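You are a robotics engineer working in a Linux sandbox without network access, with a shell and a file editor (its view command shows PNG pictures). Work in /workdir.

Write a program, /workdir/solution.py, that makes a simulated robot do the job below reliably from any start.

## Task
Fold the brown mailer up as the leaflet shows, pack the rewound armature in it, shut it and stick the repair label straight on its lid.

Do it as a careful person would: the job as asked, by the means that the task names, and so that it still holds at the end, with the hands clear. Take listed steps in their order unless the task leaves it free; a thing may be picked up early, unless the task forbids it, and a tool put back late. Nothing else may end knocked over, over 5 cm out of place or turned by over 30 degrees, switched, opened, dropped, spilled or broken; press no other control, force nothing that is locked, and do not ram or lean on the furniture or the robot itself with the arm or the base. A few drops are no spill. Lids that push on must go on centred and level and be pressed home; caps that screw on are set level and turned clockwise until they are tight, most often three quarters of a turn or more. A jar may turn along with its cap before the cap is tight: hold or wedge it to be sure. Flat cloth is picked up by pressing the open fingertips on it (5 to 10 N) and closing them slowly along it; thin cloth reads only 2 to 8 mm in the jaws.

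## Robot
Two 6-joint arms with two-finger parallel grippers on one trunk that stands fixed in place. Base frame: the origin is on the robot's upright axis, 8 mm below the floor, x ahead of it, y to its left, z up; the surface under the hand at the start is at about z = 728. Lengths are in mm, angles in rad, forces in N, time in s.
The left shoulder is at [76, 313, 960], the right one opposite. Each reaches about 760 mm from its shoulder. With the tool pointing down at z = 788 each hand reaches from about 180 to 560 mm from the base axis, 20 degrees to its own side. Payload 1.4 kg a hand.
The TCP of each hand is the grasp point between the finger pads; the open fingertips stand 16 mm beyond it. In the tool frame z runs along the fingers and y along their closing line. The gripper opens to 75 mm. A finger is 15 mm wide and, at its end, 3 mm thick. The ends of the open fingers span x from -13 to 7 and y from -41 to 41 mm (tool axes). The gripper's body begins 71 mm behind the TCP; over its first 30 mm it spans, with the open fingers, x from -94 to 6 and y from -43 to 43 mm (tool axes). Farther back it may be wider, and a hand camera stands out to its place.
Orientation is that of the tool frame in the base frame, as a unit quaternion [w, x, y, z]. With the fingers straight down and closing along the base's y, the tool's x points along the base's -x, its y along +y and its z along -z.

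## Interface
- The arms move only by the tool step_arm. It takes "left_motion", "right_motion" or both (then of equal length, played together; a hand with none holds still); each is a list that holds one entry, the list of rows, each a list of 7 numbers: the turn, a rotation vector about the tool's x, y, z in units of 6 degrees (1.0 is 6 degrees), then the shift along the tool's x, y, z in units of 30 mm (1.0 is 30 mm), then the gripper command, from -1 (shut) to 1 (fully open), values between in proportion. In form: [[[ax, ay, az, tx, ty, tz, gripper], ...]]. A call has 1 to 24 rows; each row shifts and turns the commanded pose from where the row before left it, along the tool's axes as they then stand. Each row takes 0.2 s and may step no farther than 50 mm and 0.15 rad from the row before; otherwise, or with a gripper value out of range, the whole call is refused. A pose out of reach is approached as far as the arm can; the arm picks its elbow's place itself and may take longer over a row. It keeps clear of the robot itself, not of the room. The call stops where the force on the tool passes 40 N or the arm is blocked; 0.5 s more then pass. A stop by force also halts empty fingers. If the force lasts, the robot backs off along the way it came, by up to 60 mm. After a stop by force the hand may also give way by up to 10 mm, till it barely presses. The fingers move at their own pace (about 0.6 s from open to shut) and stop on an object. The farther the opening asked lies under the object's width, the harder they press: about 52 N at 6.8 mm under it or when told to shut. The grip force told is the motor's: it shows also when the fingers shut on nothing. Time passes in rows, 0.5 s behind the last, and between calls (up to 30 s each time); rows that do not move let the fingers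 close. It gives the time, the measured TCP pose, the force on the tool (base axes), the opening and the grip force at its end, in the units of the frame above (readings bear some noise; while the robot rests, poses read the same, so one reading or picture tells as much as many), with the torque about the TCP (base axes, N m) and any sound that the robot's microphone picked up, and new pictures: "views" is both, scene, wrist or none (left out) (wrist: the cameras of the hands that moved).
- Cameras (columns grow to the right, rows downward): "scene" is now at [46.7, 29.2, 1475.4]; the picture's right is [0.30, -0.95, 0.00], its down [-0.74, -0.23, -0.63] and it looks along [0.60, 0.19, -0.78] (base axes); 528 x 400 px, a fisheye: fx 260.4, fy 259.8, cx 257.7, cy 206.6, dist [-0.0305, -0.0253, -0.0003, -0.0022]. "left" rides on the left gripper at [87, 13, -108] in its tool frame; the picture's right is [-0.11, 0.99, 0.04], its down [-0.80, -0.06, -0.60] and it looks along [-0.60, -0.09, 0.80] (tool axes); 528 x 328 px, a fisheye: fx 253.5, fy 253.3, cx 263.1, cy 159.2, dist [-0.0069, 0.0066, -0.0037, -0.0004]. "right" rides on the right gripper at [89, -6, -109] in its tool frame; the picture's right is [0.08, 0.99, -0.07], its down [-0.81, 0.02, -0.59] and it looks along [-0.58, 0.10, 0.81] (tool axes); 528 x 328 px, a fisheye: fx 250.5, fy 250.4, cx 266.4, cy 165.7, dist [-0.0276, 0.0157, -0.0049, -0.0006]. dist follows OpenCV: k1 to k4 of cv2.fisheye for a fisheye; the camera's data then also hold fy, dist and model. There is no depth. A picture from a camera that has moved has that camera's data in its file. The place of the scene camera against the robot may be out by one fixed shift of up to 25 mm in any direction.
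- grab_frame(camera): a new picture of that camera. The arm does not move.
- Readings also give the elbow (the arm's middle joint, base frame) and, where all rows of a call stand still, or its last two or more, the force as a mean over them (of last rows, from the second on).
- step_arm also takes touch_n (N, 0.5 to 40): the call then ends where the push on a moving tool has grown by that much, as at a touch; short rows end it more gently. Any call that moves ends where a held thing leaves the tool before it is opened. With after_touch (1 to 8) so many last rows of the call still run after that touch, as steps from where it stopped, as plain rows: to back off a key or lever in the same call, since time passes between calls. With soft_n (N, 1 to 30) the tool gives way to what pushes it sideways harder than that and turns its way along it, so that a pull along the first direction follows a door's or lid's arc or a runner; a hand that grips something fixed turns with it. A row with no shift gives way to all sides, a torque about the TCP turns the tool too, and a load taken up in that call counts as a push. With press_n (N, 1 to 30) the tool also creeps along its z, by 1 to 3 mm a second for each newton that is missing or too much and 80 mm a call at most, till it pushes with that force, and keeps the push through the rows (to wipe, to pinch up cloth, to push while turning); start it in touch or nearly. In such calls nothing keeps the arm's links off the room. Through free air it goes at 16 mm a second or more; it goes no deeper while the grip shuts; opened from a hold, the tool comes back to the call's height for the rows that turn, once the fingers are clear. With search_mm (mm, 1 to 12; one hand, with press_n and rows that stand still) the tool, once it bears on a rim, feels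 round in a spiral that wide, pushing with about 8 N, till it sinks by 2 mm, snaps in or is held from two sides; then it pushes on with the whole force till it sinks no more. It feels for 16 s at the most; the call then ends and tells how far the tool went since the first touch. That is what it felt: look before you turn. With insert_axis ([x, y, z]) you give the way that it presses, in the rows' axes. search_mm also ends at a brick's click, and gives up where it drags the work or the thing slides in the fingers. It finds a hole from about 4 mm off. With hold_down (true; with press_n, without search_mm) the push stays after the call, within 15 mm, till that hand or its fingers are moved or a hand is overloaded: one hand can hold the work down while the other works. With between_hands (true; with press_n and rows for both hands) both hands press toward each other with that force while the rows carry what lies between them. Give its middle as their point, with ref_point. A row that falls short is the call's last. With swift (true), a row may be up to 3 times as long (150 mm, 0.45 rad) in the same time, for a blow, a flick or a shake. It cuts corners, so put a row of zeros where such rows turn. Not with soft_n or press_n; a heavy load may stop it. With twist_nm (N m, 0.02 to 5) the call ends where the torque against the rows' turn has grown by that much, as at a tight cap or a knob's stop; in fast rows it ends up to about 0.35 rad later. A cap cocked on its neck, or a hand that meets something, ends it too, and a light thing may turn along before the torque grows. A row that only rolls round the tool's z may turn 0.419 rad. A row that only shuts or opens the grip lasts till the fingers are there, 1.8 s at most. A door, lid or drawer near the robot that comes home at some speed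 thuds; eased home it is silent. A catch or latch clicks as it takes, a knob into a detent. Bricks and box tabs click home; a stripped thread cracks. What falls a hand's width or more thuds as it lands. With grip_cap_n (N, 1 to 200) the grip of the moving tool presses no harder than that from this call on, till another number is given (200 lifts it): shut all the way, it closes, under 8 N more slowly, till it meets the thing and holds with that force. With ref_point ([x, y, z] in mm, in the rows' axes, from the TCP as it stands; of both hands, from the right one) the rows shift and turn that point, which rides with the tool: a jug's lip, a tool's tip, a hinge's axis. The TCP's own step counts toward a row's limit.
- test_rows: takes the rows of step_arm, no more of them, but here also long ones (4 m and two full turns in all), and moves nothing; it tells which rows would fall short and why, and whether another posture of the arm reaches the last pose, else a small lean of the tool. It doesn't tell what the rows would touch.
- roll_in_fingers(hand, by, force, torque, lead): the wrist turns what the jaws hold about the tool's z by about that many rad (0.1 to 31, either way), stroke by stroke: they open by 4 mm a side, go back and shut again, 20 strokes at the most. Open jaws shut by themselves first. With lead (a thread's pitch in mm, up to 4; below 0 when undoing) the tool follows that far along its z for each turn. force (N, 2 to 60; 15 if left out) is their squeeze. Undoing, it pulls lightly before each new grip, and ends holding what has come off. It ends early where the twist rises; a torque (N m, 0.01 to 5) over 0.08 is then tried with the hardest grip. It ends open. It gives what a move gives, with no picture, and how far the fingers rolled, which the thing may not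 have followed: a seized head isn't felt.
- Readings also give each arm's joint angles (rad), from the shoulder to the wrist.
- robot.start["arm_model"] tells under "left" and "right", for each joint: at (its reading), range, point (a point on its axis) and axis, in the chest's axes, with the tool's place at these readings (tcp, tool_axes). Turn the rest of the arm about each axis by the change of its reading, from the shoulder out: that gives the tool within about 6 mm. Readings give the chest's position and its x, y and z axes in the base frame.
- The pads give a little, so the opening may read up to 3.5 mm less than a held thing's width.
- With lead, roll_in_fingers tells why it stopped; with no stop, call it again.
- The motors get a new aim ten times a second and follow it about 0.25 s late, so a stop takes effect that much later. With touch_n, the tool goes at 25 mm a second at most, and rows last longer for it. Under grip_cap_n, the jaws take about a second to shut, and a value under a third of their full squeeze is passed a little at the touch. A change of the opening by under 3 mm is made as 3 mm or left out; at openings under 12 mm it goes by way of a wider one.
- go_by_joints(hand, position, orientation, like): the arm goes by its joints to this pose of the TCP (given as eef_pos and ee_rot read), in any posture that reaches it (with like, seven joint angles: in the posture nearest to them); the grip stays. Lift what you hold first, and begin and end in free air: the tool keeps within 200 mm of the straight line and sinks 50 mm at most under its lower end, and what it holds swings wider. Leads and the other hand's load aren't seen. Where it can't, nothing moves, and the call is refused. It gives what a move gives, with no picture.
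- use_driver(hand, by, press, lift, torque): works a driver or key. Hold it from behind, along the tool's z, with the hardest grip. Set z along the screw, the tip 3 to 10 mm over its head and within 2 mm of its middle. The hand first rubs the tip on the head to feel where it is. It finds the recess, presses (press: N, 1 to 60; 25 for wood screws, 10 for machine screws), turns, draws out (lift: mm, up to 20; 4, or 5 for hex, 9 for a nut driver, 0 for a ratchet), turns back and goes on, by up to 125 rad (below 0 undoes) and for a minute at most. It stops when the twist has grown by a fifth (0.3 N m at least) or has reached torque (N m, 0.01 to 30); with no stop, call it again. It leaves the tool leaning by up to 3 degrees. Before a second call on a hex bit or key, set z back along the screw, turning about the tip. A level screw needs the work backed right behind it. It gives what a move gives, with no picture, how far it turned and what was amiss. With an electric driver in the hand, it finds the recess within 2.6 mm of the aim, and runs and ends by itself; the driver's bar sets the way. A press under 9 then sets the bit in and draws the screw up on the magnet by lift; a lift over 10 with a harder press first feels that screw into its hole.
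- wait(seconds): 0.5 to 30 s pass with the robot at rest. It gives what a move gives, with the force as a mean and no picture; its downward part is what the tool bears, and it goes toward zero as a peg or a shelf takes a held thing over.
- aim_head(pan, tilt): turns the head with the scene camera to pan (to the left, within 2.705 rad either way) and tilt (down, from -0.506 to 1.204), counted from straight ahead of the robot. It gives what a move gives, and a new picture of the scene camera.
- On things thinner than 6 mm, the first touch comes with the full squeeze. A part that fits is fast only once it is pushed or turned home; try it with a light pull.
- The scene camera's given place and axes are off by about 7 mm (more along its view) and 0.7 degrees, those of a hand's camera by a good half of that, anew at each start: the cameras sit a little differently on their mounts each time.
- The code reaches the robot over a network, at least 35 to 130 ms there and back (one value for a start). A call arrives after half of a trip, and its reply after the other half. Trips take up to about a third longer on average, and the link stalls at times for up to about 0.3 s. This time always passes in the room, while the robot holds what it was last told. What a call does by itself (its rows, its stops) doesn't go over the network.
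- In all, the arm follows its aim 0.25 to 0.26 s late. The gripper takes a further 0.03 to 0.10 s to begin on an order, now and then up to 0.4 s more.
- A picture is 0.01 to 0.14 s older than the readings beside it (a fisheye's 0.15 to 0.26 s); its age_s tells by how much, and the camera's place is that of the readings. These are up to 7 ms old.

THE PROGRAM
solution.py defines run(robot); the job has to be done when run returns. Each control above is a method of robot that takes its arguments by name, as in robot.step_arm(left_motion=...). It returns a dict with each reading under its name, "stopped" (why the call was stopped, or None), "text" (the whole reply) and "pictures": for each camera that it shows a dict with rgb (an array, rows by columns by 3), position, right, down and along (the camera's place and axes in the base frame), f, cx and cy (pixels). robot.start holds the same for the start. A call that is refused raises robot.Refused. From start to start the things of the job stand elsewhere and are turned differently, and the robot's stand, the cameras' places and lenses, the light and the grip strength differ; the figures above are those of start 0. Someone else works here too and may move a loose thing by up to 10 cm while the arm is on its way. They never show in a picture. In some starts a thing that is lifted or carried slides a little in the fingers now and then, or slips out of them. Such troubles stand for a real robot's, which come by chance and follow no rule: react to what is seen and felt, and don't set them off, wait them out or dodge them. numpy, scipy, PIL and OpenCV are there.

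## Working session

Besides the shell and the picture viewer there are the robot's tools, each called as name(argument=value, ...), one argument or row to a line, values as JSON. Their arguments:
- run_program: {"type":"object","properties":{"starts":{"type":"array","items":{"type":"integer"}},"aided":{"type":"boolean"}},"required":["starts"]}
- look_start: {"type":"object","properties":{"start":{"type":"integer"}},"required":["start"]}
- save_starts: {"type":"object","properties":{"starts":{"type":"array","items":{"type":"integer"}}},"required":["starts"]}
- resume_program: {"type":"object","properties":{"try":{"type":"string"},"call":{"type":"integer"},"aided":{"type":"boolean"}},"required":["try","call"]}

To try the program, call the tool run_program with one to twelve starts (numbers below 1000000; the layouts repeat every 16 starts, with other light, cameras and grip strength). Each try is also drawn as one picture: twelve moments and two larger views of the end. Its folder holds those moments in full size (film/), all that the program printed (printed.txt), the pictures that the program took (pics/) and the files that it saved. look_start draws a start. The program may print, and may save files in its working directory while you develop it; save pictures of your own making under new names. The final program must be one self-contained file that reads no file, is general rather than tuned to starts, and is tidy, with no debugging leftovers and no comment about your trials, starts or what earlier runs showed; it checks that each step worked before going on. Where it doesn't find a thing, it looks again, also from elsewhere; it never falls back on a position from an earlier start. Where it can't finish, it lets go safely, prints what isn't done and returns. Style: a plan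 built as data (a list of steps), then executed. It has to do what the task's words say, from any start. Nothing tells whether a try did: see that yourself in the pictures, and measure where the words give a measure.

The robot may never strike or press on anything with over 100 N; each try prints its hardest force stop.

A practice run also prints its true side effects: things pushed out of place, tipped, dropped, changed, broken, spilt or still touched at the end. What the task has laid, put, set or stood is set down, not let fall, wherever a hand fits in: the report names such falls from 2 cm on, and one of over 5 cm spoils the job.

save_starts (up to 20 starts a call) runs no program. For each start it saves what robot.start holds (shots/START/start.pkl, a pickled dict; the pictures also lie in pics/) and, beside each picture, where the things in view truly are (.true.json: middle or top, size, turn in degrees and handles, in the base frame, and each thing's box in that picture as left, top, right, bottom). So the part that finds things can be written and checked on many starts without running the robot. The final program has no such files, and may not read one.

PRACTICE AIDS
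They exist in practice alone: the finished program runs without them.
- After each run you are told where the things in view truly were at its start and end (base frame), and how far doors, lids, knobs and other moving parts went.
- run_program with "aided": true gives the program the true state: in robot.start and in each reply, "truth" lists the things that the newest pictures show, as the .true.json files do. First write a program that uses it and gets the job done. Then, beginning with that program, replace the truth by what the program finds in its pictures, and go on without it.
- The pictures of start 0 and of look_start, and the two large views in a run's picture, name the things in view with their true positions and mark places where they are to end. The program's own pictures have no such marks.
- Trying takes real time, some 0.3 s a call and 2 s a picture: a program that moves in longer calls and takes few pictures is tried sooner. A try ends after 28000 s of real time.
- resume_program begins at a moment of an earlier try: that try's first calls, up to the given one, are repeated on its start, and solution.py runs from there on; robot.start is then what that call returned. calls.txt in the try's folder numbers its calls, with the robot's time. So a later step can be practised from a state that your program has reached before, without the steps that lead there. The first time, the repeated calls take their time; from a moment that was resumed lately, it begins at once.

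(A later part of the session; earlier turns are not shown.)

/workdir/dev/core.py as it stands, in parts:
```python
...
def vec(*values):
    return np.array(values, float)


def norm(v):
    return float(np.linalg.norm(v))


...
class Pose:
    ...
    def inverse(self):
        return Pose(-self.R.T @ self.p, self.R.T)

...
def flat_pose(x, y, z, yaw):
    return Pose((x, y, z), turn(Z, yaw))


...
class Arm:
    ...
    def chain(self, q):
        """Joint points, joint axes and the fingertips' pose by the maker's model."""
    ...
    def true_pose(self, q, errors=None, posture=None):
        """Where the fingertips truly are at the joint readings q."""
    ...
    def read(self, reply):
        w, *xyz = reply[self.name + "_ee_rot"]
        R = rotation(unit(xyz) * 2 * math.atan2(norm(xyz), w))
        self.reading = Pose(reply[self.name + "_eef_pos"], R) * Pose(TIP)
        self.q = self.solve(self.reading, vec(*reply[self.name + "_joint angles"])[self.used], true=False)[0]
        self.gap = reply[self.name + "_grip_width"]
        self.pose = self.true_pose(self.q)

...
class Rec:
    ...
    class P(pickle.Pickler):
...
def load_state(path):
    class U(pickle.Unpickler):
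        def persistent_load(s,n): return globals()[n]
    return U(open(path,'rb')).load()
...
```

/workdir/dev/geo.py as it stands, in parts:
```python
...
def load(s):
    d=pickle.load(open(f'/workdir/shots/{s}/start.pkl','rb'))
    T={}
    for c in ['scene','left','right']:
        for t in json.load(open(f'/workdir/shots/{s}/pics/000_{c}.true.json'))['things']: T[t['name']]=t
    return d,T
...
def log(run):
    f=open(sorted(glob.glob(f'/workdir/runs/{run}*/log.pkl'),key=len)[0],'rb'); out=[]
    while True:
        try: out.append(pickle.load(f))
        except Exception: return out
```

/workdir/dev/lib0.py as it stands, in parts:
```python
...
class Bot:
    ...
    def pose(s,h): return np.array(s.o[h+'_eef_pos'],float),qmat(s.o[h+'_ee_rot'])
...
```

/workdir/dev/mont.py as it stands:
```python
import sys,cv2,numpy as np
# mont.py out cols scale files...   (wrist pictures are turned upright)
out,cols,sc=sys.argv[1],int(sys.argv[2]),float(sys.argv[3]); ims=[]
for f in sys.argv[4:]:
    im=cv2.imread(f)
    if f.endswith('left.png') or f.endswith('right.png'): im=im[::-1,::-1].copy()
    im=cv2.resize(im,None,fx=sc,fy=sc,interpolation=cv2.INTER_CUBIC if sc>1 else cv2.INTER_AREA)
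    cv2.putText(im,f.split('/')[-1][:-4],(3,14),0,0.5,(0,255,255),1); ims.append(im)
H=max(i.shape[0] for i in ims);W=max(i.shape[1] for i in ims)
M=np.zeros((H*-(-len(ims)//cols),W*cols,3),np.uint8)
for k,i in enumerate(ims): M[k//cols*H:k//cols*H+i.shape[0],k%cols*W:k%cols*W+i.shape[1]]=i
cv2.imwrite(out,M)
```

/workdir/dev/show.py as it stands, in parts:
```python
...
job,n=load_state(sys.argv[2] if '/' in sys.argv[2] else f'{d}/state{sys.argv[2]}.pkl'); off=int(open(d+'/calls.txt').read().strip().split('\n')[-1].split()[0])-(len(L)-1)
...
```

```bash
cd /workdir && cat dev/harness.py dev/devtools.py dev/rec.py dev/once.py dev/ed.py sum.sh last.sh dev/show.py dev/folds.py dev/lab.py
```

```text
# development harness: runs PLAN[FIRST:LAST], logs truth against belief, saves the job's state after each step
import time as _time
def true_things(job,cams=('scene',)):
    job.robot.tag='dev'; T={}
    for c in cams:
        for t in job.robot.grab_frame(camera=c).get('truth',[]): T[t['name']]=t
    job.robot.tag=''; return T
FOLDNAME={'front wall':'front','back wall':'back','lid':'lid','tuck flap':'tuck'}
for s_,n_ in ((-1,'left'),(1,'right')):
    for a_,b_ in (('outer wall','outer'),('wall top','top'),('inner wall','inner'),('front ear','front ear'),('back ear','back ear'),('lid wing','wing')): FOLDNAME[n_+' '+a_]=(b_,s_)
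def report(job,tag='',T=None):
    T=T or job.robot.truth; m=T.get('brown mailer'); o=[]
    if m and job.box:
        true=flat_pose(*(vec(*m['centre'])-1.5*Z),m['yaw']) if job.folds.get('lid',0)<60 else true_box(T)
        if 'learn' in tag: o+=['frame',true.p-job.box.p]; job.dev=job.box*true.inverse()
        e=job.box.inverse()*getattr(job,'dev',Pose())*true; b=tuple(int(v) for v in(*true.p[:2],true.yaw))
        if ':' in tag: o+=[b]
        if max(*abs(e.p[:2]),abs(e.yaw))>1.5: o+=[f'err {e.p[0]:.0f},{e.p[1]:.0f},{e.yaw:.0f}']
        if m['tilt']>1: o+=[f"tilt {m['tilt']}"]
    for n,t in sorted(T.items()):
        if 'now' in t:
            k=SHORT[n[13:]]; b=job.folds.get(FOLDNAME[n[13:]],0)
            if abs(t['now']-_SEEN.get(k,0))>2.5 or 'look' in tag and abs(b-t['now'])>9: o.append(f"{k}={t['now']:.0f}"+(f"({b:.0f})" if abs(b-t['now'])>3 and 'look' in tag else '')); _SEEN[k]=t['now']
    if ':' in tag: note(*(f'UNR {k[0]}:{k[1]}{k[2]}{v}' for k,v in _UN.items()),f'#{job.robot.n}',tag,*o); print(); _UN.clear()
    else: note(tag,*o)
def peek(job,tag=''):
    true_things(job,('right','left','scene')); report(job,' .'+tag)
def label_report(job,seen=None):
    T={**job.robot.truth,**({} if seen else true_things(job,('left','scene')))}; t=T.get('repair label'); true=flat_pose(*t['centre'],t['yaw']+90); m=T['brown mailer lid']
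    if seen: e=seen.inverse()*job.dev*true; note('lab.err',e.p,wrap((job.dev*true).yaw-bearing(seen.R[:,1])+90),'tilt',t['tilt'])
    else:
        b=true_box(T); e=(b*LABEL_PLACE).inverse()*true; note('LAB',e.p,e.yaw,'tilt',t['tilt'],'z',np.array(t['foot_top_z'])-b.p[2],'lid',m['now'])
def feeder(job):
    T=true_things(job,('scene','right')); l=T.get('repair label',{}); note('feeder',T.get('label feeder',{}).get('centre'),l.get('centre'),l.get('tilt'))
def true_box(T):
    w=T['brown mailer front wall']; yaw=bearing(-vec(*w['axis'])); return flat_pose(*(w['pivot']+46.4*turn(Z,yaw)[:,1]-1.5*Z),yaw)
def save_state(job,k):
    r=job.robot; job.robot=None
    class P(pickle.Pickler):
        def persistent_id(s,o): return o.__name__ if isinstance(o,type) and globals().get(o.__name__) is o else None
    with open(f'state{k}.pkl','wb') as f: P(f).dump((job,r.n))
    job.robot=r
def load_state(path):
    class U(pickle.Unpickler):
        def persistent_load(s,n): return globals()[n]
    return U(open(path,'rb')).load()
def run(robot):
    robot=dev_start(robot); first=0
    if RESUME:
        import glob
        first=RESUME[1]; job,robot.n=load_state(sorted(glob.glob(f'/workdir/runs/{RESUME[0]}*/state{first}.pkl'),key=len)[0]); job.robot=robot; job.__dict__={**Job(robot).__dict__,**job.__dict__} if 'arm_model' in robot.start else {'lid_bent':0,'label_held':None,**job.__dict__}
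    else: job=Job(robot)
    _JOB[0]=job
    for k,step in list(enumerate(PLAN))[first:LAST]:
        try: ok=perform(job,step)
        except Exception as e:
            note('CRASH',repr(e),[(f.name,f.lineno) for f in traceback.extract_tb(e.__traceback__)[1:7]]); ok=False
        report(job,f'{k}:{step.action.__name__}')
        if not ok: break
        save_state(job,k+1)
    note('cpu',_time.process_time())
_row_to=Arm.row_to; _JOB=[None]
def _watch(arm,aim):
    job=_JOB[0]
    if job and job.bench and aim.pose.p[2]<job.level+90:
        r=job.bench.room_for([aim.pose])
        if r<12:
            f=[f for f in traceback.extract_stack() if f.name not in('_watch','move','travel','park','<listcomp>','<dictcomp>','push_against','settle','touch_down','swing')][-1]
            if f.name!='take_label': k=('NEAR '+f.name,'',arm.name[0]); _UN[k]=min(_UN.get(k,99),int(r))
    return _row_to(arm,aim)
Arm.row_to=_watch
import sys, pickle, re, traceback
np.set_printoptions(precision=1, suppress=True, linewidth=200)
def note(*a):
    print(re.sub(r' +',' ',' '.join(f'{x:.1f}' if isinstance(x,float) else str(x) for x in a)).replace('[ ','['),flush=True,end=' | ')
def dev_start(robot):
    sys.stdout=open('out.txt','w',buffering=1)
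    return Rec(robot)
SHORT={'front wall':'F','back wall':'B','lid':'lid','tuck flap':'tuck'}
for s_ in ('left','right'):
    for a_,b_ in (('outer wall','o'),('wall top','t'),('inner wall','i'),('front ear','fe'),('back ear','be'),('lid wing','w')): SHORT[s_+' '+a_]=s_[0].upper()+b_
_SEEN={}; _ALL={}
def truth(rig,cams=('scene',),tag='',show=True):
    T={}; rig.robot.tag=tag
    for c in cams:
        for t in rig.robot.grab_frame(camera=c).get('truth',[]): T[t['name']]=t
    rig.robot.tag=''
    m=T.get('brown mailer')
    for n,sg in (('front',-1),('back',1)):
        w=T.get(f'brown mailer {n} wall')
        if w and not m:
            yaw=bearing(sg*vec(*w['axis'])); m={'centre':w['pivot']-sg*46.4*turn(Z,yaw)[:,1],'yaw':yaw,'tilt':0}
    ang={SHORT[n[13:]]:int(t['now']) for n,t in T.items() if 'now' in t}
    box=flat_pose(m['centre'][0],m['centre'][1],m['centre'][2]-1.4,m['yaw']) if m else None
    snd=re.findall(r'^.*(?:sound|heard).*$',rig.heard,re.M); rig.heard=''
    if m: ang['box']=tuple(int(v) for v in (*m['centre'],m['yaw'],m['tilt']))
    if show:
        new={k:v for k,v in sorted(ang.items()) if np.abs(np.subtract(v,_SEEN.get(k,0))).max()>1}; _SEEN.update(new)
        note(f'#{rig.robot.n}',tag,' '.join(f'{k}={v}' for k,v in new.items()),*snd)
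    _ALL.update(ang); ang=dict(_ALL)
    return box,ang,T
def dev_rig(robot,start):
    robot=dev_start(robot); rig=Rig(robot); errs,p,yaw=pickle.load(open(f'/workdir/cal/{start}.pkl','rb'))
    for a,e in zip(rig.arms,errs): a.errors=e; a.read(robot.start); rig.rebase(a)
    rig.box=flat_pose(*p,yaw); return rig
def AT(rig,p,R,F=ZERO,gap=None): return Aim(rig.box*Pose(p,R),rig.box.R@vec(*F),gap)
def where(rig,a): return f"{a.name[0]} {(rig.box.inverse()*a.pose).p} F{rig.box.R.T@a.push()}"
import os
def mark(rig,name):
    st=[{k:v for k,v in a.__dict__.items()} for a in rig.arms]
    def enc(v):
        if isinstance(v,Pose): return ('P',v.p,v.R)
        if isinstance(v,Aim): return ('A',[enc(u) for u in v])
        return ('V',v)
    extra={k:enc(v) for k,v in rig.__dict__.items() if k not in('robot','left','right','arms')}
    pickle.dump(([{k:enc(v) for k,v in s.items()} for s in st],extra,rig.robot.n),open(f'/workdir/cal/{name}.pkl','wb'))
    note('MARK',name,rig.robot.n)
def resume(robot,name):
    robot=dev_start(robot); st,extra,n=pickle.load(open(f'/workdir/cal/{name}.pkl','rb'))
    def dec(v): return Pose(v[1],v[2]) if v[0]=='P' else Aim(*[dec(u) for u in v[1]]) if v[0]=='A' else v[1]
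    rig=Rig.__new__(Rig); rig.robot=robot; robot.n=n; rig.arms=[]
    for s in st:
        a=Arm.__new__(Arm); a.__dict__.update({k:dec(v) for k,v in s.items()}); rig.arms.append(a)
    rig.left,rig.right=rig.arms; rig.__dict__.update({k:dec(v) for k,v in extra.items()}); return rig
def upd(rig,tag='',cams=('right','left','scene')):
    b,ang,_=truth(rig,cams,tag)
    if b: rig.box=flat_pose(*b.p[:2],rig.box.p[2],b.yaw)
    return ang
_UN={}
def unreached(a,aim,q,lean):
    t=a.true_pose(q).twist_to(aim.pose)
    f=[f for f in traceback.extract_stack() if f.name not in('unreached','row_to','move','travel','park','<listcomp>','<dictcomp>','push_against','settle')][-1]
    if (norm(t[:3])>.17 or norm(t[3:])>2) and f.name!='calibrate':
        k=(f.name,f.lineno,a.name[0]); _UN[k]=max(_UN.get(k,(0,)),(int(np.degrees(norm(t[:3]))),int(norm(t[3:])),'plate' if lean else ''.join(str(j+1) for j in range(6) if q[j]<max(a.low[j]+.05,ELBOW_BENT[j]+.01) or q[j]>a.high[j]-.05)))
def stopped(r):
    note('STOPPED',(r['stopped'] or '')[11:85],*[l[:5]+l[60:] for l in r['text'].split('\n') if 'short by' in l],[f[1:3] for f in traceback.extract_stack()[-4:-2]])
import pickle as _pk
class Rec:
    """development wrapper: logs every call and reply"""
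    def __init__(s,r):
        s._r=r; s.start=r.start; s.Refused=r.Refused; s.n=0; s.tag=''; s.truth={}
        s.f=open('log.pkl','wb'); _pk.dump(('start',{},r.start,''),s.f); s.f.flush()
    def __getattr__(s,name):
        f=getattr(s._r,name)
        def g(**kw):
            s.n+=1
            o=f(**kw); s.truth.update({t['name']:t for t in o.get('truth') or []}); _pk.dump((name,kw,o,s.tag),s.f); s.f.flush(); return o
        return g
PLAN=[s._replace(tries=1) if k>4 else s for k,s in enumerate(PLAN)]
def sub(f,old,new,n=1):
    p='/workdir/'+(f if '/' in f else 'src/'+f); s=open(p).read()
    assert s.count(old)>=1 and (n==0 or s.count(old)==n),(f,s.count(old),old[:60])
    open(p,'w').write(s.replace(old,new))
def span(f,a,b,new):
    """replace from the start of a up to (not including) b; b=None: to the end"""
    p='/workdir/'+(f if '/' in f else 'src/'+f); s=open(p).read()
    assert s.count(a)==1,(f,s.count(a),a[:60]); i=s.index(a); j=len(s) if b is None else s.index(b,i+1)
    open(p,'w').write(s[:i]+new+s[j:])
#!/bin/bash
# sum.sh [FROM [TO]]: brief account of runs; steps with trouble in full
cd /workdir; python3 - "$@" <<'PY'
import sys,glob,re; sys.path.insert(0,'dev')
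from geo import log
import numpy as np
S={'front wall':'F','back wall':'B','lid':'lid','tuck flap':'tuck'}
for s_ in ('left','right'):
    for a_,b_ in (('outer wall','o'),('wall top','t'),('inner wall','i'),('front ear','fe'),('back ear','be'),('lid wing','w')): S[s_+' '+a_]=s_[0].upper()+b_
runs=sorted(glob.glob('runs/[0-9]*'),key=lambda r:(r[5:8],int(r.split('start')[1]))); a=sys.argv[1:] or [runs[-1][5:8]]
for r in [r for r in runs if int(a[0])<=int(r[5:8])<=int(a[-1] if len(a)>1 else 999)]:
    try: t=open(r+'/out.txt').read()
    except OSError: print('==',r[5:],open(r+'/printed.txt').read().strip()[-600:]); continue
    steps=re.findall(r'#(\d+) (\d+):',t); L=log(r[5:]+'/')if 0 else log(r[5:]+'\0'*0) ; T={}; first={}; moved={}; at={}
    off=int(open(r+'/calls.txt').read().strip().split('\n')[-1].split()[0])-(len(L)-1)
    for i,(nm,kw,o,tag) in enumerate(L):
        for x in o.get('truth') or []:
            if 'now' in x: T[S[x['name'][13:]]]=int(round(x['now']))
            elif not x['name'].startswith(('brown','rewound')):
                d=np.linalg.norm(np.subtract(x['centre'],first.setdefault(x['name'],x['centre'])))
                if d>3.5 and (x['name']!='repair label' or 16 not in at): moved[x['name']]=(moved.get(x['name'],(i+off,))[0],int(d))
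        for n,k in steps:
            if int(n)==i+off: at[int(k)]=dict(T)
    g=lambda k,*n:'/'.join(str(at[k].get(x)) for x in n) if k in at else '-'
    print('==',r[5:],'last',':'.join(steps[-1]) if steps else None,'slides',len(re.findall(r'^(?:.*?\| )?\d+ -?\d+ -?\d+ \|.*3:turn',t,re.M)) and len(re.findall(r'(?:^|(?<=\| ))\d+ -?\d+ -?\d+ (?=\|)',t,re.M))-1,'FB',g(6,'F','B'),g(9,'F','B'),'ears',g(9,'Lfe','Lbe','Rfe','Rbe'),'draws',t.count('.drawn'),g(11,'Lt','Rt'),'wings',g(15,'Lw','Rw','tuck'),'lid',g(16,'lid','tuck'),*re.findall(r'LAB [^t]*',t)[-1:],moved or '',*re.findall(r'NEAR \S+',t),*['STOP '+x[:34]+y[-20:] for x,y in re.findall(r'STOPPED (?:row \d+ )?([^[]*)\[([^|]*)',t)])
    for l in t.strip().split('\n'):
        if not re.search(r'#\d+ \d+:',l) and not l.startswith('cpu') or 'CRASH' in l: print('   ',l[-700:])
PY
#!/bin/bash
# last.sh [n]: out.txt of the latest run (all its starts)
N=${1:-$(ls /workdir/runs | tail -1 | cut -c1-3)}
for d in /workdir/runs/${N}_*; do echo "== $(basename $d)"; cat $d/out.txt; done
# show.py RUN STEP FROM TO : tips in the believed box frame at the end of each call
import sys; sys.path.insert(0,'/workdir/dev')
from core import *
from geo import log
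import glob
np.set_printoptions(precision=0,suppress=True,linewidth=200)
L=log(sys.argv[1]); d=sorted(glob.glob(f'/workdir/runs/{sys.argv[1]}*'),key=len)[0]
job,n=load_state(sys.argv[2] if '/' in sys.argv[2] else f'{d}/state{sys.argv[2]}.pkl'); off=int(open(d+'/calls.txt').read().strip().split('\n')[-1].split()[0])-(len(L)-1)
I=lambda v:' '.join(str(int(round(x))) for x in v)
for i in range(int(sys.argv[3]),min(int(sys.argv[4])+1,len(L)+off)):
    nm,kw,o,tag=L[i-off]
    if nm=='grab_frame':
        cv2.imwrite(f'/workdir/tmp/p{i}.png',o['pictures'][kw['camera']]['rgb'][...,::-1]); print(i,kw['camera'],end='; '); continue
    for a in job.arms:
        if a.name+'_motion' in kw:
            a.read(o); print(i,a.name[0],len(kw[a.name+'_motion'][0]),'p',I(job.box.inverse()(a.pose.p)),'gap',a.gap,'q',I(np.degrees(a.q)),'F',I(o[a.name+'_force']),o.get('heard') or '')
# folds.py RUN FROM TO names... : true fold angles at each group of pictures
import sys; sys.path.insert(0,'/workdir/dev')
from geo import log
import glob
S={'front wall':'F','back wall':'B','lid':'lid','tuck flap':'tuck'}
for s_ in ('left','right'):
    for a_,b_ in (('outer wall','o'),('wall top','t'),('inner wall','i'),('front ear','fe'),('back ear','be'),('lid wing','w')): S[s_+' '+a_]=s_[0].upper()+b_
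L=log(sys.argv[1]); d=sorted(glob.glob(f'/workdir/runs/{sys.argv[1]}*'),key=len)[0]
off=int(open(d+'/calls.txt').read().strip().split('\n')[-1].split()[0])-(len(L)-1); T={}
for i in range(max(int(sys.argv[2]),off+1),min(int(sys.argv[3])+1,len(L)+off)):
    nm,kw,o,tag=L[i-off]
    T.update({S[t['name'][13:]]:t['now'] for t in o.get('truth') or [] if 'now' in t})
    if o.get('heard'): print(i,o['heard'])
    if nm=='grab_frame' and (i+1-off>=len(L) or L[i+1-off][0]!='grab_frame'): print(i,*[f'{k}={T[k]}' for k in sys.argv[4:] if k in T]); T={}
# lab.py RUN STEP FROM TO : right fingertips and label, in the frame of the label as it truly lay
import sys; sys.path.insert(0,'/workdir/dev')
from core import *
from geo import log
import glob
L=log(sys.argv[1]); d=sorted(glob.glob(f'/workdir/runs/{sys.argv[1]}*'),key=len)[0]
job,n=load_state(f'{d}/state{sys.argv[2]}.pkl'); off=int(open(d+'/calls.txt').read().strip().split('\n')[-1].split()[0])-(len(L)-1); a=job.right
I=lambda v:' '.join(str(int(round(x))) for x in v)
for i in range(int(sys.argv[3]),min(int(sys.argv[4])+1,len(L)+off)):
    nm,kw,o,tag=L[i-off]; T={t['name']:t for t in o['truth']}; t=T.get('repair label',{})
    if 'right_motion' in kw and len(kw['right_motion'][0])>1:
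        a.read(o); P=job.label.inverse()*a.pose
        print(i,'tips',I(P.p),'gap',a.gap,'label',t and (I(t['centre']),t['foot_top_z'],t['tilt']),'feeder',I(T.get('label feeder',{}).get('centre',[])),T.get('label feeder',{}).get('tilt'))
```

```bash
cd /workdir && ./sum.sh 103 103; grep -o "UNR [^|]*#[0-9]* [0-9]*:[a-z_]*" runs/103_start15/out.txt; grep "12:pack" runs/103_start*/out.txt | cut -c1-420; grep -o "places[^|]*|[^|]*" runs/103_start*/out.txt
```

```text
== 103_start0 last 517:18 slides 4 FB 86/86 86/74 ears 101/89/101/94 draws 2 95/94 wings 90/92/44 lid 92/88 {'label feeder': (493, 7)} STOP (right hand): the held thing left 461, 'latch_side')]  STOP (left hand): the held thing left t461, 'latch_side')]  STOP rightow 1 (row 1: the arm would me), (366, 'settle')]  STOP left w 4 (row 4: the arm would mee), (918, 'let_go')] 
     look tuck=88(113) | in hand [0. -1.6 9.2] [-1.5 -44.6 -3.2] 0.6 | lab.err [-1.4 -2.2 -1.5] 1.1 tilt 34 | STOPPED rightow 1 (row 1: the arm would meet the other arm; short by 7.0 mm and 0.017 rad) [(1955, 'align_label'), (366, 'settle')] | lay the label on the lid: it found no way there; nothing moved
== 103_start2 last 521:18 slides 5 FB 85/86 86/71 ears 99/90/101/91 draws 2 95/86 wings 92/94/40 lid 92/88 {'repair label': (244, 9)} NEAR push_ear:r0 NEAR bend_flap:r0 NEAR leave:r0 STOP (left hand): the force on the tool26, 'slide_blank')]  STOP (left hand): the held thing left t461, 'latch_side')] 
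     look tuck=88(111) | in hand [-14.1 -2.8 -2.7] [6.7 -35. -5.9] 0.2 | lab.err [174.6 -237.7 -97.4] 8.3 tilt 0 | lay the label on the lid: the label is not in the hand
== 103_start3 last 563:18 slides 4 FB 85/86 86/72 ears 102/92/102/91 draws 2 95/94 wings 92/92/44 lid 92/88 LAB [1.9 -2. 4.5] 2.6  {'label feeder': (503, 16)} STOP (left hand): the held thing left t461, 'latch_side')]  STOP rightow 3 (row 3: the arm would me1979, 'lay_label')]  STOP rightow 8 (row 8: the arm would me), (918, 'let_go')]  STOP rightow 4 (row 4: the arm would me), (918, 'let_go')] 
     look tuck=88(113) | in hand [3.7 3.8 -7.2] [3. 31.7 2.3] 0.9 | lab.err [0.1 -1.6 -1.5] 0.3 tilt 42 | in hand [-2.9 3.6 1.4] [0.7 0.2 0.7] 0.9 | lab.err [1.6 -3.8 -3.9] 0.3 tilt 42 | in hand [1.7 -2.4 -2.3] [-0.5 -0.3 -0.4] 0.9 | lab.err [-0. -1.7 -1.3] 0.1 tilt 42 | in hand [0.4 -0.9 1.2] [-0. -0.4 -0.2] 0.9 | lab.err [0.1 -1.8 -1.3] 0.2 tilt 41 | LAB [1.6 -2.5 5.5] 2.0 tilt 2 z [59.5 73.5] lid 91.4 | LAB [1.9 -2. 4.5] 2.6 tilt 3 z [58.5 72.5] lid 91.5 | STOPPED rightow 3 (row 3: the arm would meet the other arm; short by 20.0 mm and 0.0 rad) [(2028, 'perform'), (1979, 'lay_label')] | lay the label on the lid: an arm was stopped on its way
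== 103_start7 last 552:19 slides 3 FB 86/87 86/71 ears 98/90/100/92 draws 2 93/86 wings 91/92/44 lid 92/88 LAB [-0.7 -3.3 -0.5] -1.5   NEAR bend_flap:r10 NEAR leave:r11
== 103_start10 last 140:5 slides 5 FB - - ears - draws 0 - wings - lid - 
     look | CRASH ValueError('zero-size array to reduction operation minimum which has no identity') [('perform', 2028), ('raise_front', 1233), ('lift_front_edge', 1194), ('move', 314), ('_watch', 2185), ('room_for', 824)] | #140 5:raise_front (321, 104, -13) | 
== 103_start15 last 510:18 slides 3 FB 85/85 86/71 ears 102/80/97/87 draws 2 92/81 wings 93/93/45 lid 87/92  NEAR push_ear:r11 NEAR roll_side:r1 STOP (left hand): the held thing left t461, 'latch_side')] 
     look Rw=90(70) tuck=92(80) | in hand [-11. 12.1 5.5] [7.3 -40.8 -1. ] 0.3 | lab.err [94.4 -389.9 -62.8] 23.8 tilt 0 | lay the label on the lid: the label is not in the hand
UNR _watch:2189r(10, 1, '3') #116 4:learn_exactly
UNR _watch:2189l(10, 0, '4') #173 6:crease_walls
UNR _watch:2189l(27, 0, 'plate') #214 8:fold_ears
UNR _watch:2189r(11, 0, 'plate') UNR NEAR push_ear:r11 #243 9:fold_ears
UNR _watch:2189l(10, 0, '4') UNR NEAR roll_side:r1 #295 10:roll_side
UNR _watch:2189l(11, 1, '6') #411 15:fold_tuck
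runs/103_start0/out.txt: look err 2,-0,1 | armature [400. 480. 724.2] -180.0 0.81 |  . err -0,-3,1 Rbe=89 | [9.7 2.9 28.6] 178.3 11 | #368 12:pack (396, 131, -84) err -0,-3,1 | 
runs/103_start15/out.txt: look err 2,1,1 | armature [512. 488. 713.3] -90.0 0.89 |  . err 2,1,1 | [16.4 12.1 15.9] 179.8 45 | #368 12:pack (370, 183, -85) err 2,1,1 | 
runs/103_start2/out.txt: look err 1,2,1 | armature [512. 376. 725.1] -50.0 0.73 |  . err 2,-3,-1 | [7. -2.5 21.7] -0.6 45 | #373 12:pack (361, 81, -85) err 2,-3,-1 | 
runs/103_start3/out.txt: look | armature [376. 460. 725.] -180.0 0.86 |  . err 2,-3,-0 | [4. 1.5 26.1] 179.3 11 | #378 12:pack (402, 96, -85) err 2,-3,-0 | 
runs/103_start7/out.txt: look | armature [220. 340. 720.] 50.0 0.88 |  . err 1,-4,-2 | [7. -11.4 24.7] -0.5 0 | #353 12:pack (388, 21, -86) err 1,-4,-2 | 
runs/103_start0/out.txt:places [342. 105. 720.4] [385. 130. 720.4] | aside [390. 480. 720.4] 0.0 46.0 
runs/103_start10/out.txt:places [322. 105. 725.5] [375. 140. 725.5] | aside [370. 500. 725.5] 0.0 64.0 
runs/103_start15/out.txt:places [352. 75. 715.1] [365. 190. 715.1] | aside [510. 480. 715.1] 90.0 54.6 
runs/103_start2/out.txt:places [342. 55. 724.3] [365. 90. 724.3] | aside [510. 380. 724.3] -45.0 44.9 
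runs/103_start3/out.txt:places [322. 75. 721.9] [395. 100. 721.9] | aside [370. 460. 721.9] 0.0 64.3 
runs/103_start7/out.txt:places [352. -25. 719.3] [395. 30. 719.3] | #28 2:clear_way (335, 4, -75) 
```

```bash
cd /workdir && python3 dev/show.py 103_start15 12 346 372; cat dev/dry.py | head -60; cat dev/geo.py | head -30
```

```text
346 l 1 p -195 10 150 gap 74.6 q -27 21 105 68 57 -116 F -2 -2 0 
346 r 1 p 195 10 151 gap 74.8 q 36 26 98 32 61 -57 F -8 -5 -1 
347 scene; 348 left; 349 right; 350 l 11 p -141 -16 173 gap 74.6 q -3 14 107 59 88 -20 F -2 0 -1 
350 r 11 p 509 -73 173 gap 74.8 q -2 10 112 54 91 -22 F -5 0 -1 
351 l 13 p -270 149 143 gap 74.6 q -27 41 75 54 87 58 F -8 -5 -1 
352 left; 353 l 5 p -276 172 41 gap 64.2 q -26 53 76 40 88 62 F -5 -3 1 
354 l 3 p -278 179 7 gap 64.2 q -26 59 74 36 88 63 F -4 -2 2 
355 l 1 p -280 180 8 gap 35.6 q -26 59 74 36 88 63 F 1 1 1 
356 l 1 p -280 180 8 gap 35.6 q -26 59 74 36 88 63 F 1 1 1 
357 l 24 p -240 61 31 gap 35.6 q -20 35 113 19 83 -35 F 2 2 -4 
358 l 15 p -213 -20 32 gap 35.6 q -16 18 143 10 82 -102 F 3 2 -4 
359 l 17 p 3 2 80 gap 35.6 q 28 20 124 26 90 -60 F -6 4 0 
360 l 1 p 4 1 80 gap 35.6 q 28 19 124 26 90 -60 F 4 -2 -4 
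361 l 1 p 2 1 80 gap 35.6 q 28 20 124 26 90 -59 F 2 0 -4 
362 l 1 p 1 -2 78 gap 35.6 q 28 19 124 25 90 -59 F 1 0 -2 
363 l 8 p 13 17 19 gap 35.6 q 27 31 126 8 89 -60 F 4 -2 -1 
364 l 4 p 13 17 19 gap 43.8 q 27 31 126 8 89 -60 F 0 -1 2 
365 l 11 p -189 -38 141 gap 43.8 q -10 -6 136 40 83 -97 F -1 -2 -4 
366 right; 367 left; 368 scene; 369 l 10 p -195 10 149 gap 74.6 q -27 21 105 68 57 -116 F -6 -5 0 
369 r 10 p 199 9 151 gap 74.8 q 35 26 98 33 62 -56 F -5 -3 -1 
370 scene; 371 left; 372 right; # kinematic dry run: arms follow their aims exactly; no pictures
import sys; sys.path.insert(0,'/workdir/dev')
import core; from core import *
class Fake:
    Refused=KeyError; truth={}; n=0
    def wait(s,**k): pass
WORST={}
def unreached(a,aim,q,lean):
    t=a.true_pose(q).twist_to(aim.pose)
    f=[f for f in traceback.extract_stack() if f.name not in('unreached','row_to','move','travel','park','<listcomp>','<dictcomp>','push_against','settle','follow')][-1]
    k=(f.name,a.name[0]); v=(int(np.degrees(norm(t[:3]))),int(norm(t[3:])),'P' if lean else ''.join(str(j+1) for j in range(6) if q[j]<max(a.low[j]+.05,ELBOW_BENT[j]+.01) or q[j]>a.high[j]-.05))
    if v[0]>2: WORST[k]=max(WORST.get(k,(0,)),v)
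TRACE=[]
def move(self,aims,speed=150.,pause=0,**o):
    paths={arm:[p] if isinstance(p,Aim) else list(p) for arm,p in aims.items()}
    for st in subdivided([{arm:p[min(k,len(p)-1)] for arm,p in paths.items()} for k in range(max(map(len,paths.values())))],300):
        for arm,aim in st.items(): arm.row_to(aim); arm.q=arm.aim_q; arm.pose=arm.true_pose(arm.q); arm.gap=max(aim.gap,2.2)
        TRACE.append([(a.q,a.pose) for a in self.arms])
core.unreached=unreached; Rig.move=move; Rig.settle=lambda *a,**k:None; Job.look=lambda *a:None
core.require=core.peek=core.note=lambda *a,**k:None
def job_at(path):
    job,_=load_state(path); job.robot=Fake(); job.lid_bent=0; WORST.clear(); TRACE.clear(); return job
def worst(): return ' '.join(f'{k[0]}.{k[1]}:{v[0]}/{v[1]}/{v[2]}' for k,v in WORST.items())
import pickle,json,numpy as np,cv2
def load(s):
    d=pickle.load(open(f'/workdir/shots/{s}/start.pkl','rb'))
    T={}
    for c in ['scene','left','right']:
        for t in json.load(open(f'/workdir/shots/{s}/pics/000_{c}.true.json'))['things']: T[t['name']]=t
    return d,T
def project(p,P):
    P=np.asarray(P,float)-p['position']
    x,y,z=P@p['right'],P@p['down'],P@p['along']
    r=np.hypot(x,y)+1e-9; t=np.arctan2(r,z); k=p['dist']
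    td=t*(1+k[0]*t**2+k[1]*t**4+k[2]*t**6+k[3]*t**8)
    return np.stack([p['cx']+p['f']*td*x/r,p['cy']+p['fy']*td*y/r],-1)
def ray(p,uv):
    uv=np.asarray(uv,float); a=(uv[...,0]-p['cx'])/p['f']; b=(uv[...,1]-p['cy'])/p['fy']
    td=np.hypot(a,b)+1e-9; t=td.copy(); k=p['dist']
    for _ in range(12): t=td/(1+k[0]*t**2+k[1]*t**4+k[2]*t**6+k[3]*t**8)
    s=np.sin(t)/td
    return (a*s)[...,None]*np.array(p['right'])+(b*s)[...,None]*np.array(p['down'])+np.cos(t)[...,None]*np.array(p['along'])
def onz(p,uv,z):
    d=ray(p,uv); return p['position']+d*((z-p['position'][2])/d[...,2:3])
import glob
def log(run):
    f=open(sorted(glob.glob(f'/workdir/runs/{run}*/log.pkl'),key=len)[0],'rb'); out=[]
    while True:
        try: out.append(pickle.load(f))
        except Exception: return out
```

```bash
cd /workdir && cat > tmp/a.py <<'E'
import sys; sys.path.insert(0,'dev')
from geo import log
L=log('103_start15')
for i in (363,): print(L[i][2]['text'][:900])
for t in L[368][2]['truth']:
    if not t['name'].startswith('brown mailer '): print(t['name'],t['centre'],t.get('size'),t.get('yaw'))
E
python3 tmp/a.py; python3 dev/mont.py tmp/m.png 2 1 tmp/p367.png tmp/p368.png
```

```text
time_s: 598.8
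left_eef_pos: [382.6, 172.8, 746.0]
left_ee_rot: [0.124, 0.684, 0.719, 0.029]
left_force: [3.7, -2.3, -0.6]
left_ft_torque: [-0.12, -0.2, 0.08]
left_grip_width: 35.6
left_grasp_force: 58.3
left_joint angles: [0.478, 0.538, 0.0, 2.204, 0.145, 1.559, -1.042]
left_elbow: [197.8, 229.0, 1187.0]
right_eef_pos: [342.6, -325.0, 902.4]
right_ee_rot: [0.038, -0.174, 0.984, -0.012]
right_force: [-0.7, 0.1, 0.4]
right_ft_torque: [0.04, -0.06, 0.02]
right_grip_width: 74.8
right_grasp_force: 0.0
right_joint angles: [-0.026, 0.168, 0.0, 1.946, 0.949, 1.58, -0.377]
right_elbow: [124.2, -302.0, 1220.0]
left joints allow a turn about the tool's z of: [0.873, -3.316]
the left forearm leant on something, up to 6 N
chest position: [0.0, -0.1, 960.0]
chest axes: [[1.0, 0.0, 0.0], [0.0, 1.0, 0.0001], [0.0, -0.0001, 1.0]]
head pan, tilt: [0.002, 1.052]
brown mailer [370.0, 183.0, 712.0] [196.0, 93.0, 3.0] -85.0
rewound armature [373.0, 175.0, 731.0] [155.0, 36.0, 36.0] 95.0
repair label [502.0, -206.0, 786.0] [70.0, 66.0, 0.0] -64.0
label feeder [547.0, -184.0, 748.0] [120.0, 118.0, 75.0] -64.0
```

View /workdir/tmp/m.png

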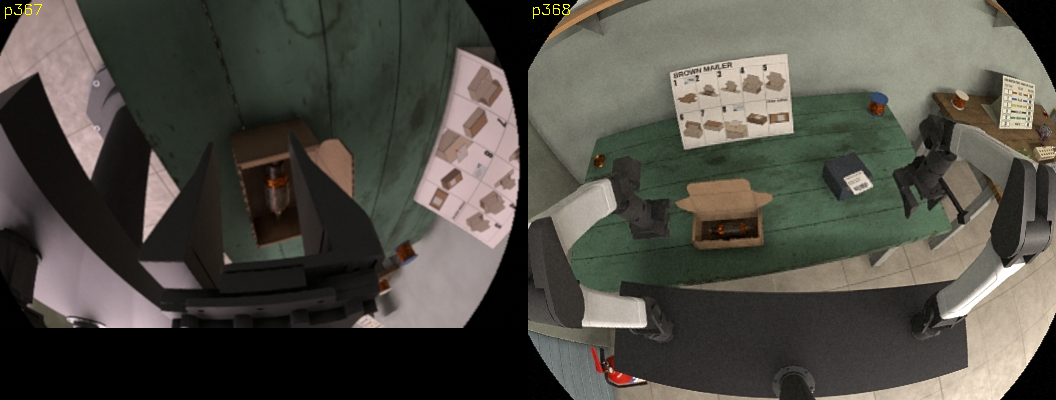

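```bash
cd /workdir && cat > tmp/a.py <<'E'
import sys,re,glob,collections; sys.path.insert(0,'dev')
from geo import log
C=collections.defaultdict(list)
for r in sorted(glob.glob('runs/10[0-3]*')):
    try: L=log(r[5:])
    except Exception: continue
    for i,(nm,kw,o,tag) in enumerate(L):
        if nm=='grab_frame': continue
        for l in o.get('text','').split('\n'):
            if re.match(r'(time_s|left_|right_|chest|head|left joints|right joints)',l): continue
            C[re.sub(r'-?\d+\.?\d*','N',l)[:70]].append((r[5:],i,l[-8:]))
for k,v in C.items():
    if 'leant' in k or 'struck' in k: print(k,v)
    else: print(k,len(v))
E
python3 tmp/a.py | cut -c1-1200 | head -50
```

```text
taken 2
heard: click 15
left hand out of reach, approached as far as the arm can: row N (row N 2
stops so far: N, the hardest at N N 536
stopped in row N (right hand): the force on the tool passed its limit  2
stopped in row N (left hand): the force on the tool passed its limit a 2
stopped in row N (right hand): the held thing left the tool; the comma 2
stopped (right hand): the held thing left the tool; the commanded pose 1
stopped in row N (left hand): the held thing left the tool; the comman 4
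right hand out of reach, approached as far as the arm can: row N (row  4
the left forearm leant on something, up to N N [('103_start15', 363, 'p to 6 N'), ('103_start15', 364, 'p to 5 N'), ('103_start2', 334, 'p to 8 N'), ('103_start2', 338, 'p to 5 N')]
```

```bash
cd /workdir && python3 dev/show.py 103_start2 11 326 345; cat > tmp/a.py <<'E'
import sys,re,glob,collections; sys.path.insert(0,'dev')
from core import *
from geo import log
np.set_printoptions(precision=0,suppress=True,linewidth=200)
for r,ii in (('103_start15',(362,363)),('103_start2',(331,334,338))):
    L=log(r); job,_=load_state(f'runs/{r}/state11.pkl'); a=job.left
    for i in ii:
        if 'left_eef_pos' not in L[i][2]: continue
        a.read(L[i][2]); P=a.chain(a.q)[0]; print(r,i,np.degrees(a.q),*P[1:],a.pose.p,'cam',a.pose((100,0,-130)), 'box',*job.box.inverse()(P[3:]))
E
python3 tmp/a.py; cat runs/103_start2/printed.txt | tail -5; ls runs/103_start2
```

```text
327 l 5 p -88 2 19 gap 20.6 q 32 20 144 -14 107 33 F -1 0 -2 
327 r 5 p 77 47 77 gap 2.4 q 27 39 100 17 42 -56 F 1 -2 15 
328 l 1 p -92 0 19 gap 9.1 q 32 20 144 -13 108 33 F 2 0 0 
329 l 1 p -92 0 19 gap 9.1 q 32 20 144 -13 108 33 F 2 0 0 
330 l 4 p -100 0 19 gap 16.1 q 30 20 143 -10 107 32 F 2 -6 -1 
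330 r 4 p 79 48 76 gap 2.1 q 26 39 100 17 42 -57 F 1 2 13 
331 right; 332 left; 333 scene; 334 l 4 p -103 -5 9 gap 15.7 q 28 25 135 2 103 29 F -4 -5 6 click
335 right; 336 left; 337 scene; 338 l 5 p -96 1 14 gap 25.5 q 31 21 145 -14 108 33 F 0 0 -1 
338 r 5 p 73 48 78 gap 2.1 q 27 39 100 16 42 -55 F 0 -1 8 
339 l 4 p -95 2 76 gap 28.7 q 31 7 141 3 108 32 F -1 1 -6 
340 l 3 p -92 -8 75 gap 0.0 q 29 8 137 10 102 32 F -1 0 1 
341 l 10 p -95 -14 66 gap 0.0 q 29 10 138 10 102 32 F 0 0 0 
342 l 2 p -94 -24 105 gap 0.0 q 31 0 137 18 102 34 F 1 1 -2 
343 r 3 p 71 50 81 gap 2.1 q 26 41 95 22 40 -56 F 4 2 1 
344 r 2 p 68 52 80 gap 45.1 q 26 43 92 25 39 -57 F -7 -2 2 
345 r 4 p 158 56 150 gap 45.1 q 15 36 86 52 36 -75 F 9 0 -1 
103_start15 362 [ 28.  19. 124.  25.  90. -59.] [ 78. 291. 960.] [ 156.  250. 1209.] [ 326.  160. 1046.] [373. 135. 981.] [344. 150. 939.] [358. 190. 793.] cam [326. 297. 914.] box [ 23. -35. 331.] [ 51.   9. 266.] [ 34. -18. 224.]
103_start15 363 [ 27.  31. 126.   8.  89. -60.] [ 78. 291. 960.] [ 198.  229. 1187.] [331. 159. 985.] [382. 133. 923.] [356. 146. 879.] [378. 179. 734.] cam [340. 291. 848.] box [ 24. -30. 270.] [ 54.  18. 208.] [ 39.  -7. 164.]
103_start2 334 [ 28.  25. 135.   2. 103.  29.] [ 78. 291. 960.] [ 175.  239. 1200.] [300. 174. 991.] [354. 145. 934.] [334. 165. 888.] [347. 183. 734.] cam [209. 163. 820.] box [-100.  -52.  267.] [-66.  -1. 209.] [-87. -19. 164.]
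103_start2 338 [ 31.  21. 145. -14. 108.  33.] [ 77. 289. 960.] [ 158.  240. 1207.] [259. 178. 984.] [319. 142. 938.] [309. 161. 890.] [353. 176. 739.] cam [201. 155. 796.] box [-109.  -92.  260.] [-66. -37. 214.] [-86. -44. 165.]
calls.txt
film
film.png
log.pkl
out.txt
pics
printed.txt
solution.py
state1.pkl
state10.pkl
state11.pkl
state12.pkl
state13.pkl
state14.pkl
state15.pkl
state16.pkl
state17.pkl
state18.pkl
state2.pkl
state3.pkl
state4.pkl
state5.pkl
state6.pkl
state7.pkl
state8.pkl
state9.pkl
```

```bash
cd /workdir && cat > dev/wrist.py <<'E'
# distance from a ball on the wrist's motor to the standing lid, per call
import sys,re,glob,collections; sys.path.insert(0,'dev')
from core import *
from geo import log
np.set_printoptions(precision=0,suppress=True,linewidth=200)
def motor(a,q,s):
    P,A,tip=a.chain(q); T=a.true_pose(q)*tip.inverse(); z=tip.R[:,2]
    foot=tip.p+z*((P[4]-tip.p)@z); ax=A[4]*np.sign(A[4]@(P[4]-foot))
    return T(foot+s*ax)
def dist(p):
    return norm(p-vec(np.clip(p[0],-75,75),47,np.clip(p[2],60,202)))
if __name__=='__main__':
  for r in sorted(glob.glob('runs/103*')):
    try: job,n0=load_state(f'{r}/state10.pkl'); _,n1=load_state(f'{r}/state15.pkl')
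    except Exception: continue
    L=log(r[5:]); out=[]
    for i in range(n0,n1):
        T={t['name']:t for t in L[i][2].get('truth') or []}
        if 'brown mailer' in T: m=T['brown mailer']; job.box=job.dev*flat_pose(*(vec(*m['centre'])-1.5*Z),m['yaw'])
        for a in job.arms:
            if a.name+'_motion' not in L[i][1]: continue
            a.read(L[i][2]); ps=[job.box.inverse()(motor(a,a.q,s)) for s in (40,70)]
            out.append((int(dist(ps[1])),int(dist(ps[0])),i,a.name[0],'leant' in L[i][2]['text'],ps[1]))
    print(r,*sorted(out,key=lambda o:o[0])[:5],sep='\n  ')
  P,A,tip=a.chain(a.q); print(tip.inverse()(P[3:]),np.degrees(a.q))
E
python3 dev/wrist.py
```

```text
runs/103_start0
  (22, 44, 364, 'l', False, array([ 46.,  24., 201.]))
  (25, 47, 363, 'l', False, array([ 46.,  21., 200.]))
  (68, 77, 360, 'l', False, array([ 44.,  19., 265.]))
  (68, 77, 361, 'l', False, array([ 44.,  19., 265.]))
  (68, 77, 362, 'l', False, array([ 44.,  18., 264.]))
runs/103_start15
  (18, 39, 363, 'l', True, array([ 24.,  33., 214.]))
  (19, 39, 364, 'l', True, array([ 24.,  33., 215.]))
  (73, 80, 362, 'l', False, array([ 21.,  24., 272.]))
  (74, 101, 326, 'l', False, array([-84., -27., 201.]))
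  (75, 81, 359, 'l', False, array([ 23.,  26., 274.]))
runs/103_start2
  (28, 48, 369, 'l', False, array([ 43.,  18., 202.]))
  (31, 51, 368, 'l', False, array([ 44.,  15., 201.]))
  (70, 95, 334, 'l', True, array([-51., -23., 197.]))
  (74, 82, 366, 'l', False, array([ 46.,   7., 265.]))
  (74, 82, 367, 'l', False, array([ 45.,   8., 266.]))
runs/103_start3
  (24, 45, 374, 'l', False, array([ 47.,  23., 202.]))
  (27, 48, 373, 'l', False, array([ 46.,  19., 200.]))
  (70, 79, 371, 'l', False, array([ 47.,  17., 266.]))
  (70, 78, 372, 'l', False, array([ 47.,  16., 265.]))
  (72, 80, 369, 'l', False, array([ 48.,  15., 267.]))
runs/103_start7
  (25, 44, 349, 'l', False, array([ 78.,  22., 195.]))
  (31, 50, 348, 'l', False, array([ 80.,  15., 194.]))
  (63, 75, 346, 'l', False, array([ 80.,  11., 254.]))
  (63, 75, 347, 'l', False, array([ 80.,  12., 255.]))
  (64, 76, 345, 'l', False, array([ 80.,  12., 256.]))
[[ -98.    8. -233.]
 [ -50.  -39. -182.]
 [ -44.   -0. -147.]] [  9.  29.  96.  54.  43. -82.]
```

```bash
cd /workdir && sed -i 's/foot=tip.p+z\*((P\[4\]-tip.p)@z)/foot=P[5]+z*((P[4]-P[5])@z)/; s/\[:5\]/[:3]/' dev/wrist.py && python3 dev/wrist.py; python3 dev/mont.py tmp/m.png 2 1 tmp/p335.png tmp/p337.png
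```

```text
runs/103_start0
  (27, 44, 364, 'l', False, array([ 90.,  24., 202.]))
  (30, 48, 363, 'l', False, array([ 90.,  21., 200.]))
  (55, 77, 326, 'l', False, array([-67.,  -6., 216.]))
runs/103_start15
  (23, 41, 363, 'l', True, array([ 68.,  32., 219.]))
  (23, 41, 364, 'l', True, array([ 68.,  31., 220.]))
  (40, 62, 326, 'l', False, array([-83.,  12., 220.]))
runs/103_start2
  (30, 54, 334, 'l', True, array([-51.,  18., 212.]))
  (30, 47, 369, 'l', False, array([ 87.,  19., 203.]))
  (34, 50, 368, 'l', False, array([ 88.,  15., 203.]))
runs/103_start3
  (28, 45, 374, 'l', False, array([ 91.,  23., 202.]))
  (32, 49, 373, 'l', False, array([ 90.,  19., 200.]))
  (57, 78, 283, 'r', False, array([ 54., -10., 209.]))
runs/103_start7
  (52, 48, 349, 'l', False, array([122.,  24., 190.]))
  (53, 74, 261, 'r', False, array([ 64.,  -5., 215.]))
  (54, 83, 342, 'l', False, array([-109.,    6.,  211.]))
[[ -98.    8. -233.]
 [ -50.  -39. -182.]
 [ -44.   -0. -147.]] [  9.  29.  96.  54.  43. -82.]
```

View /workdir/tmp/m.png

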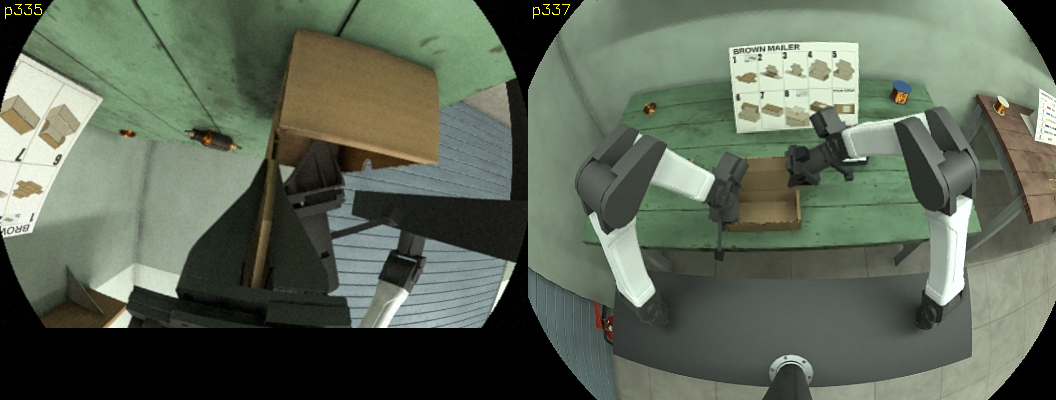

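```bash
cd /workdir && cat > tmp/a.py <<'E'
import sys; sys.path.insert(0,'dev')
from geo import *
for s in range(16):
    d,T=load(s); print(s,*[(n[:5],[int(v) for v in T[n]['centre'][:2]],int(T[n]['yaw'])) for n in ('brown mailer','rewound armature','label feeder') if n in T])
E
python3 tmp/a.py; cat runs/103_start7/printed.txt; tail -c 1500 runs/103_start7/out.txt
```

```text
0 ('brown', [391, 82], 83) ('rewou', [510, 301], -170) ('label', [441, -290], -73)
1 ('brown', [443, 70], -62) ('rewou', [551, 355], 0) ('label', [374, -403], -102)
2 ('brown', [406, 101], -117) ('rewou', [595, 276], 64)
3 ('brown', [380, 21], 110) ('rewou', [446, 264], 77) ('label', [386, -318], -94)
4 ('brown', [442, 21], -55) ('rewou', [352, 258], 174) ('label', [475, -317], -109)
5 ('brown', [292, -140], 114) ('rewou', [335, 195], 60)
6 ('brown', [466, 95], 26) ('rewou', [578, 438], -109)
7 ('brown', [335, 4], -75) ('rewou', [213, 337], 52)
8 ('brown', [323, -43], -96) ('rewou', [318, 256], -40) ('label', [310, -379], -106)
9 ('brown', [410, 242], -143) ('rewou', [445, 472], -124) ('label', [536, -292], -62)
10 ('brown', [393, 54], 175) ('rewou', [394, 345], 145) ('label', [457, -281], -122)
11 ('brown', [415, 197], -62) ('rewou', [351, 507], -169) ('label', [621, -179], -53)
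12 ('brown', [457, 77], 133) ('rewou', [487, 368], -130) ('label', [556, -306], -107)
13 ('brown', [517, 95], 148) ('rewou', [639, 310], -92) ('label', [515, -323], -75)
14 ('brown', [454, -110], -113) ('rewou', [402, 292], -100) ('label', [537, -417], -98)
15 ('brown', [441, 135], -78) ('rewou', [536, 441], 164) ('label', [547, -184], -64)
, 21, -86) Lw=91 | 
 look | #381 14:fold_wing (386, 21, -86) Rw=92 | 
 look |  .tuck err -0,8,-2 tuck=78 | #397 15:fold_tuck (394, 21, -88) err 1,8,-2 tuck=44 | 
 look |  .-2,1 lid=6 tuck=56 |  .-2,1 tuck=75 |  .2,0 tuck=92 |  .1,-0 tuck=111 |  .0,0 tuck=123 |  .3,-1 lid=12 |  .-0,1 lid=18 |  .-1,1 lid=26 |  .0,0 lid=36 tuck=127 |  .-1,-1 lid=44 |  .-2,-2 lid=51 tuck=130 |  .2,0 lid=65 tuck=124 |  .pressed lid=92 tuck=88 |  look tuck=88(112) | UNR _watch:2189l(6, 3, '34') UNR NEAR bend_flap:r10 UNR NEAR leave:r11 #466 16:shut_lid (393, 20, -87) | 
label [427.3 -434.4 795.7] 36.1 0.91 1.00 | lab.err [-2.8 4.5 -1.2] -0.2 tilt 0 | pinch [-90, 27, 28, 25, 22, -90, -87, -85, -87, -90] | 50 [395. -10. 720.] -74.0 |  look tuck=89(106) | label [427.6 -435.2 796.6] 35.9 0.91 0.99 | lab.err [-2.6 5.3 -2.1] -0.0 tilt 0 | peel [-17.6 -17.2 7.7] 0.0 | peel [-11.3 -19. 37.7] 0.0 | #492 17:take_label (380, -13, -72) | 
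 look tuck=89(106) | in hand [3.2 0.3 -5.8] [-2.2 32.2 -5.7] 0.8 | lab.err [0.6 -2.4 -4.7] 0.1 tilt 42 | in hand [-1.7 0.6 1.8] [0.6 0.2 -0.7] 0.8 | lab.err [2.5 -2.7 -5.5] 0.8 tilt 41 | in hand [0.4 0.4 -0.8] [-0.9 0.1 0.5] 0.8 | lab.err [1.3 -3.4 -5. ] 0.3 tilt 42 | LAB [0.5 -2.6 5.5] -1.5 tilt 2 z [59.5 74.5] lid 91.4 | LAB [0.2 -3.6 4.5] -1.5 tilt 3 z [58.5 72.5] lid 91.5 | #535 18:lay_label (382, -13, -72) err -1,2,-0 | 
stuck [3.4 -0.9 3.7] -1.1 1.0 | LAB [-0.7 -3.3 -0.5] -1.5 tilt 3 z [58.5 62.5] lid 91.5 | #552 19:press_label (382, -13, -72) err -1,2,-0 | 
cpu 85.1 | 
```

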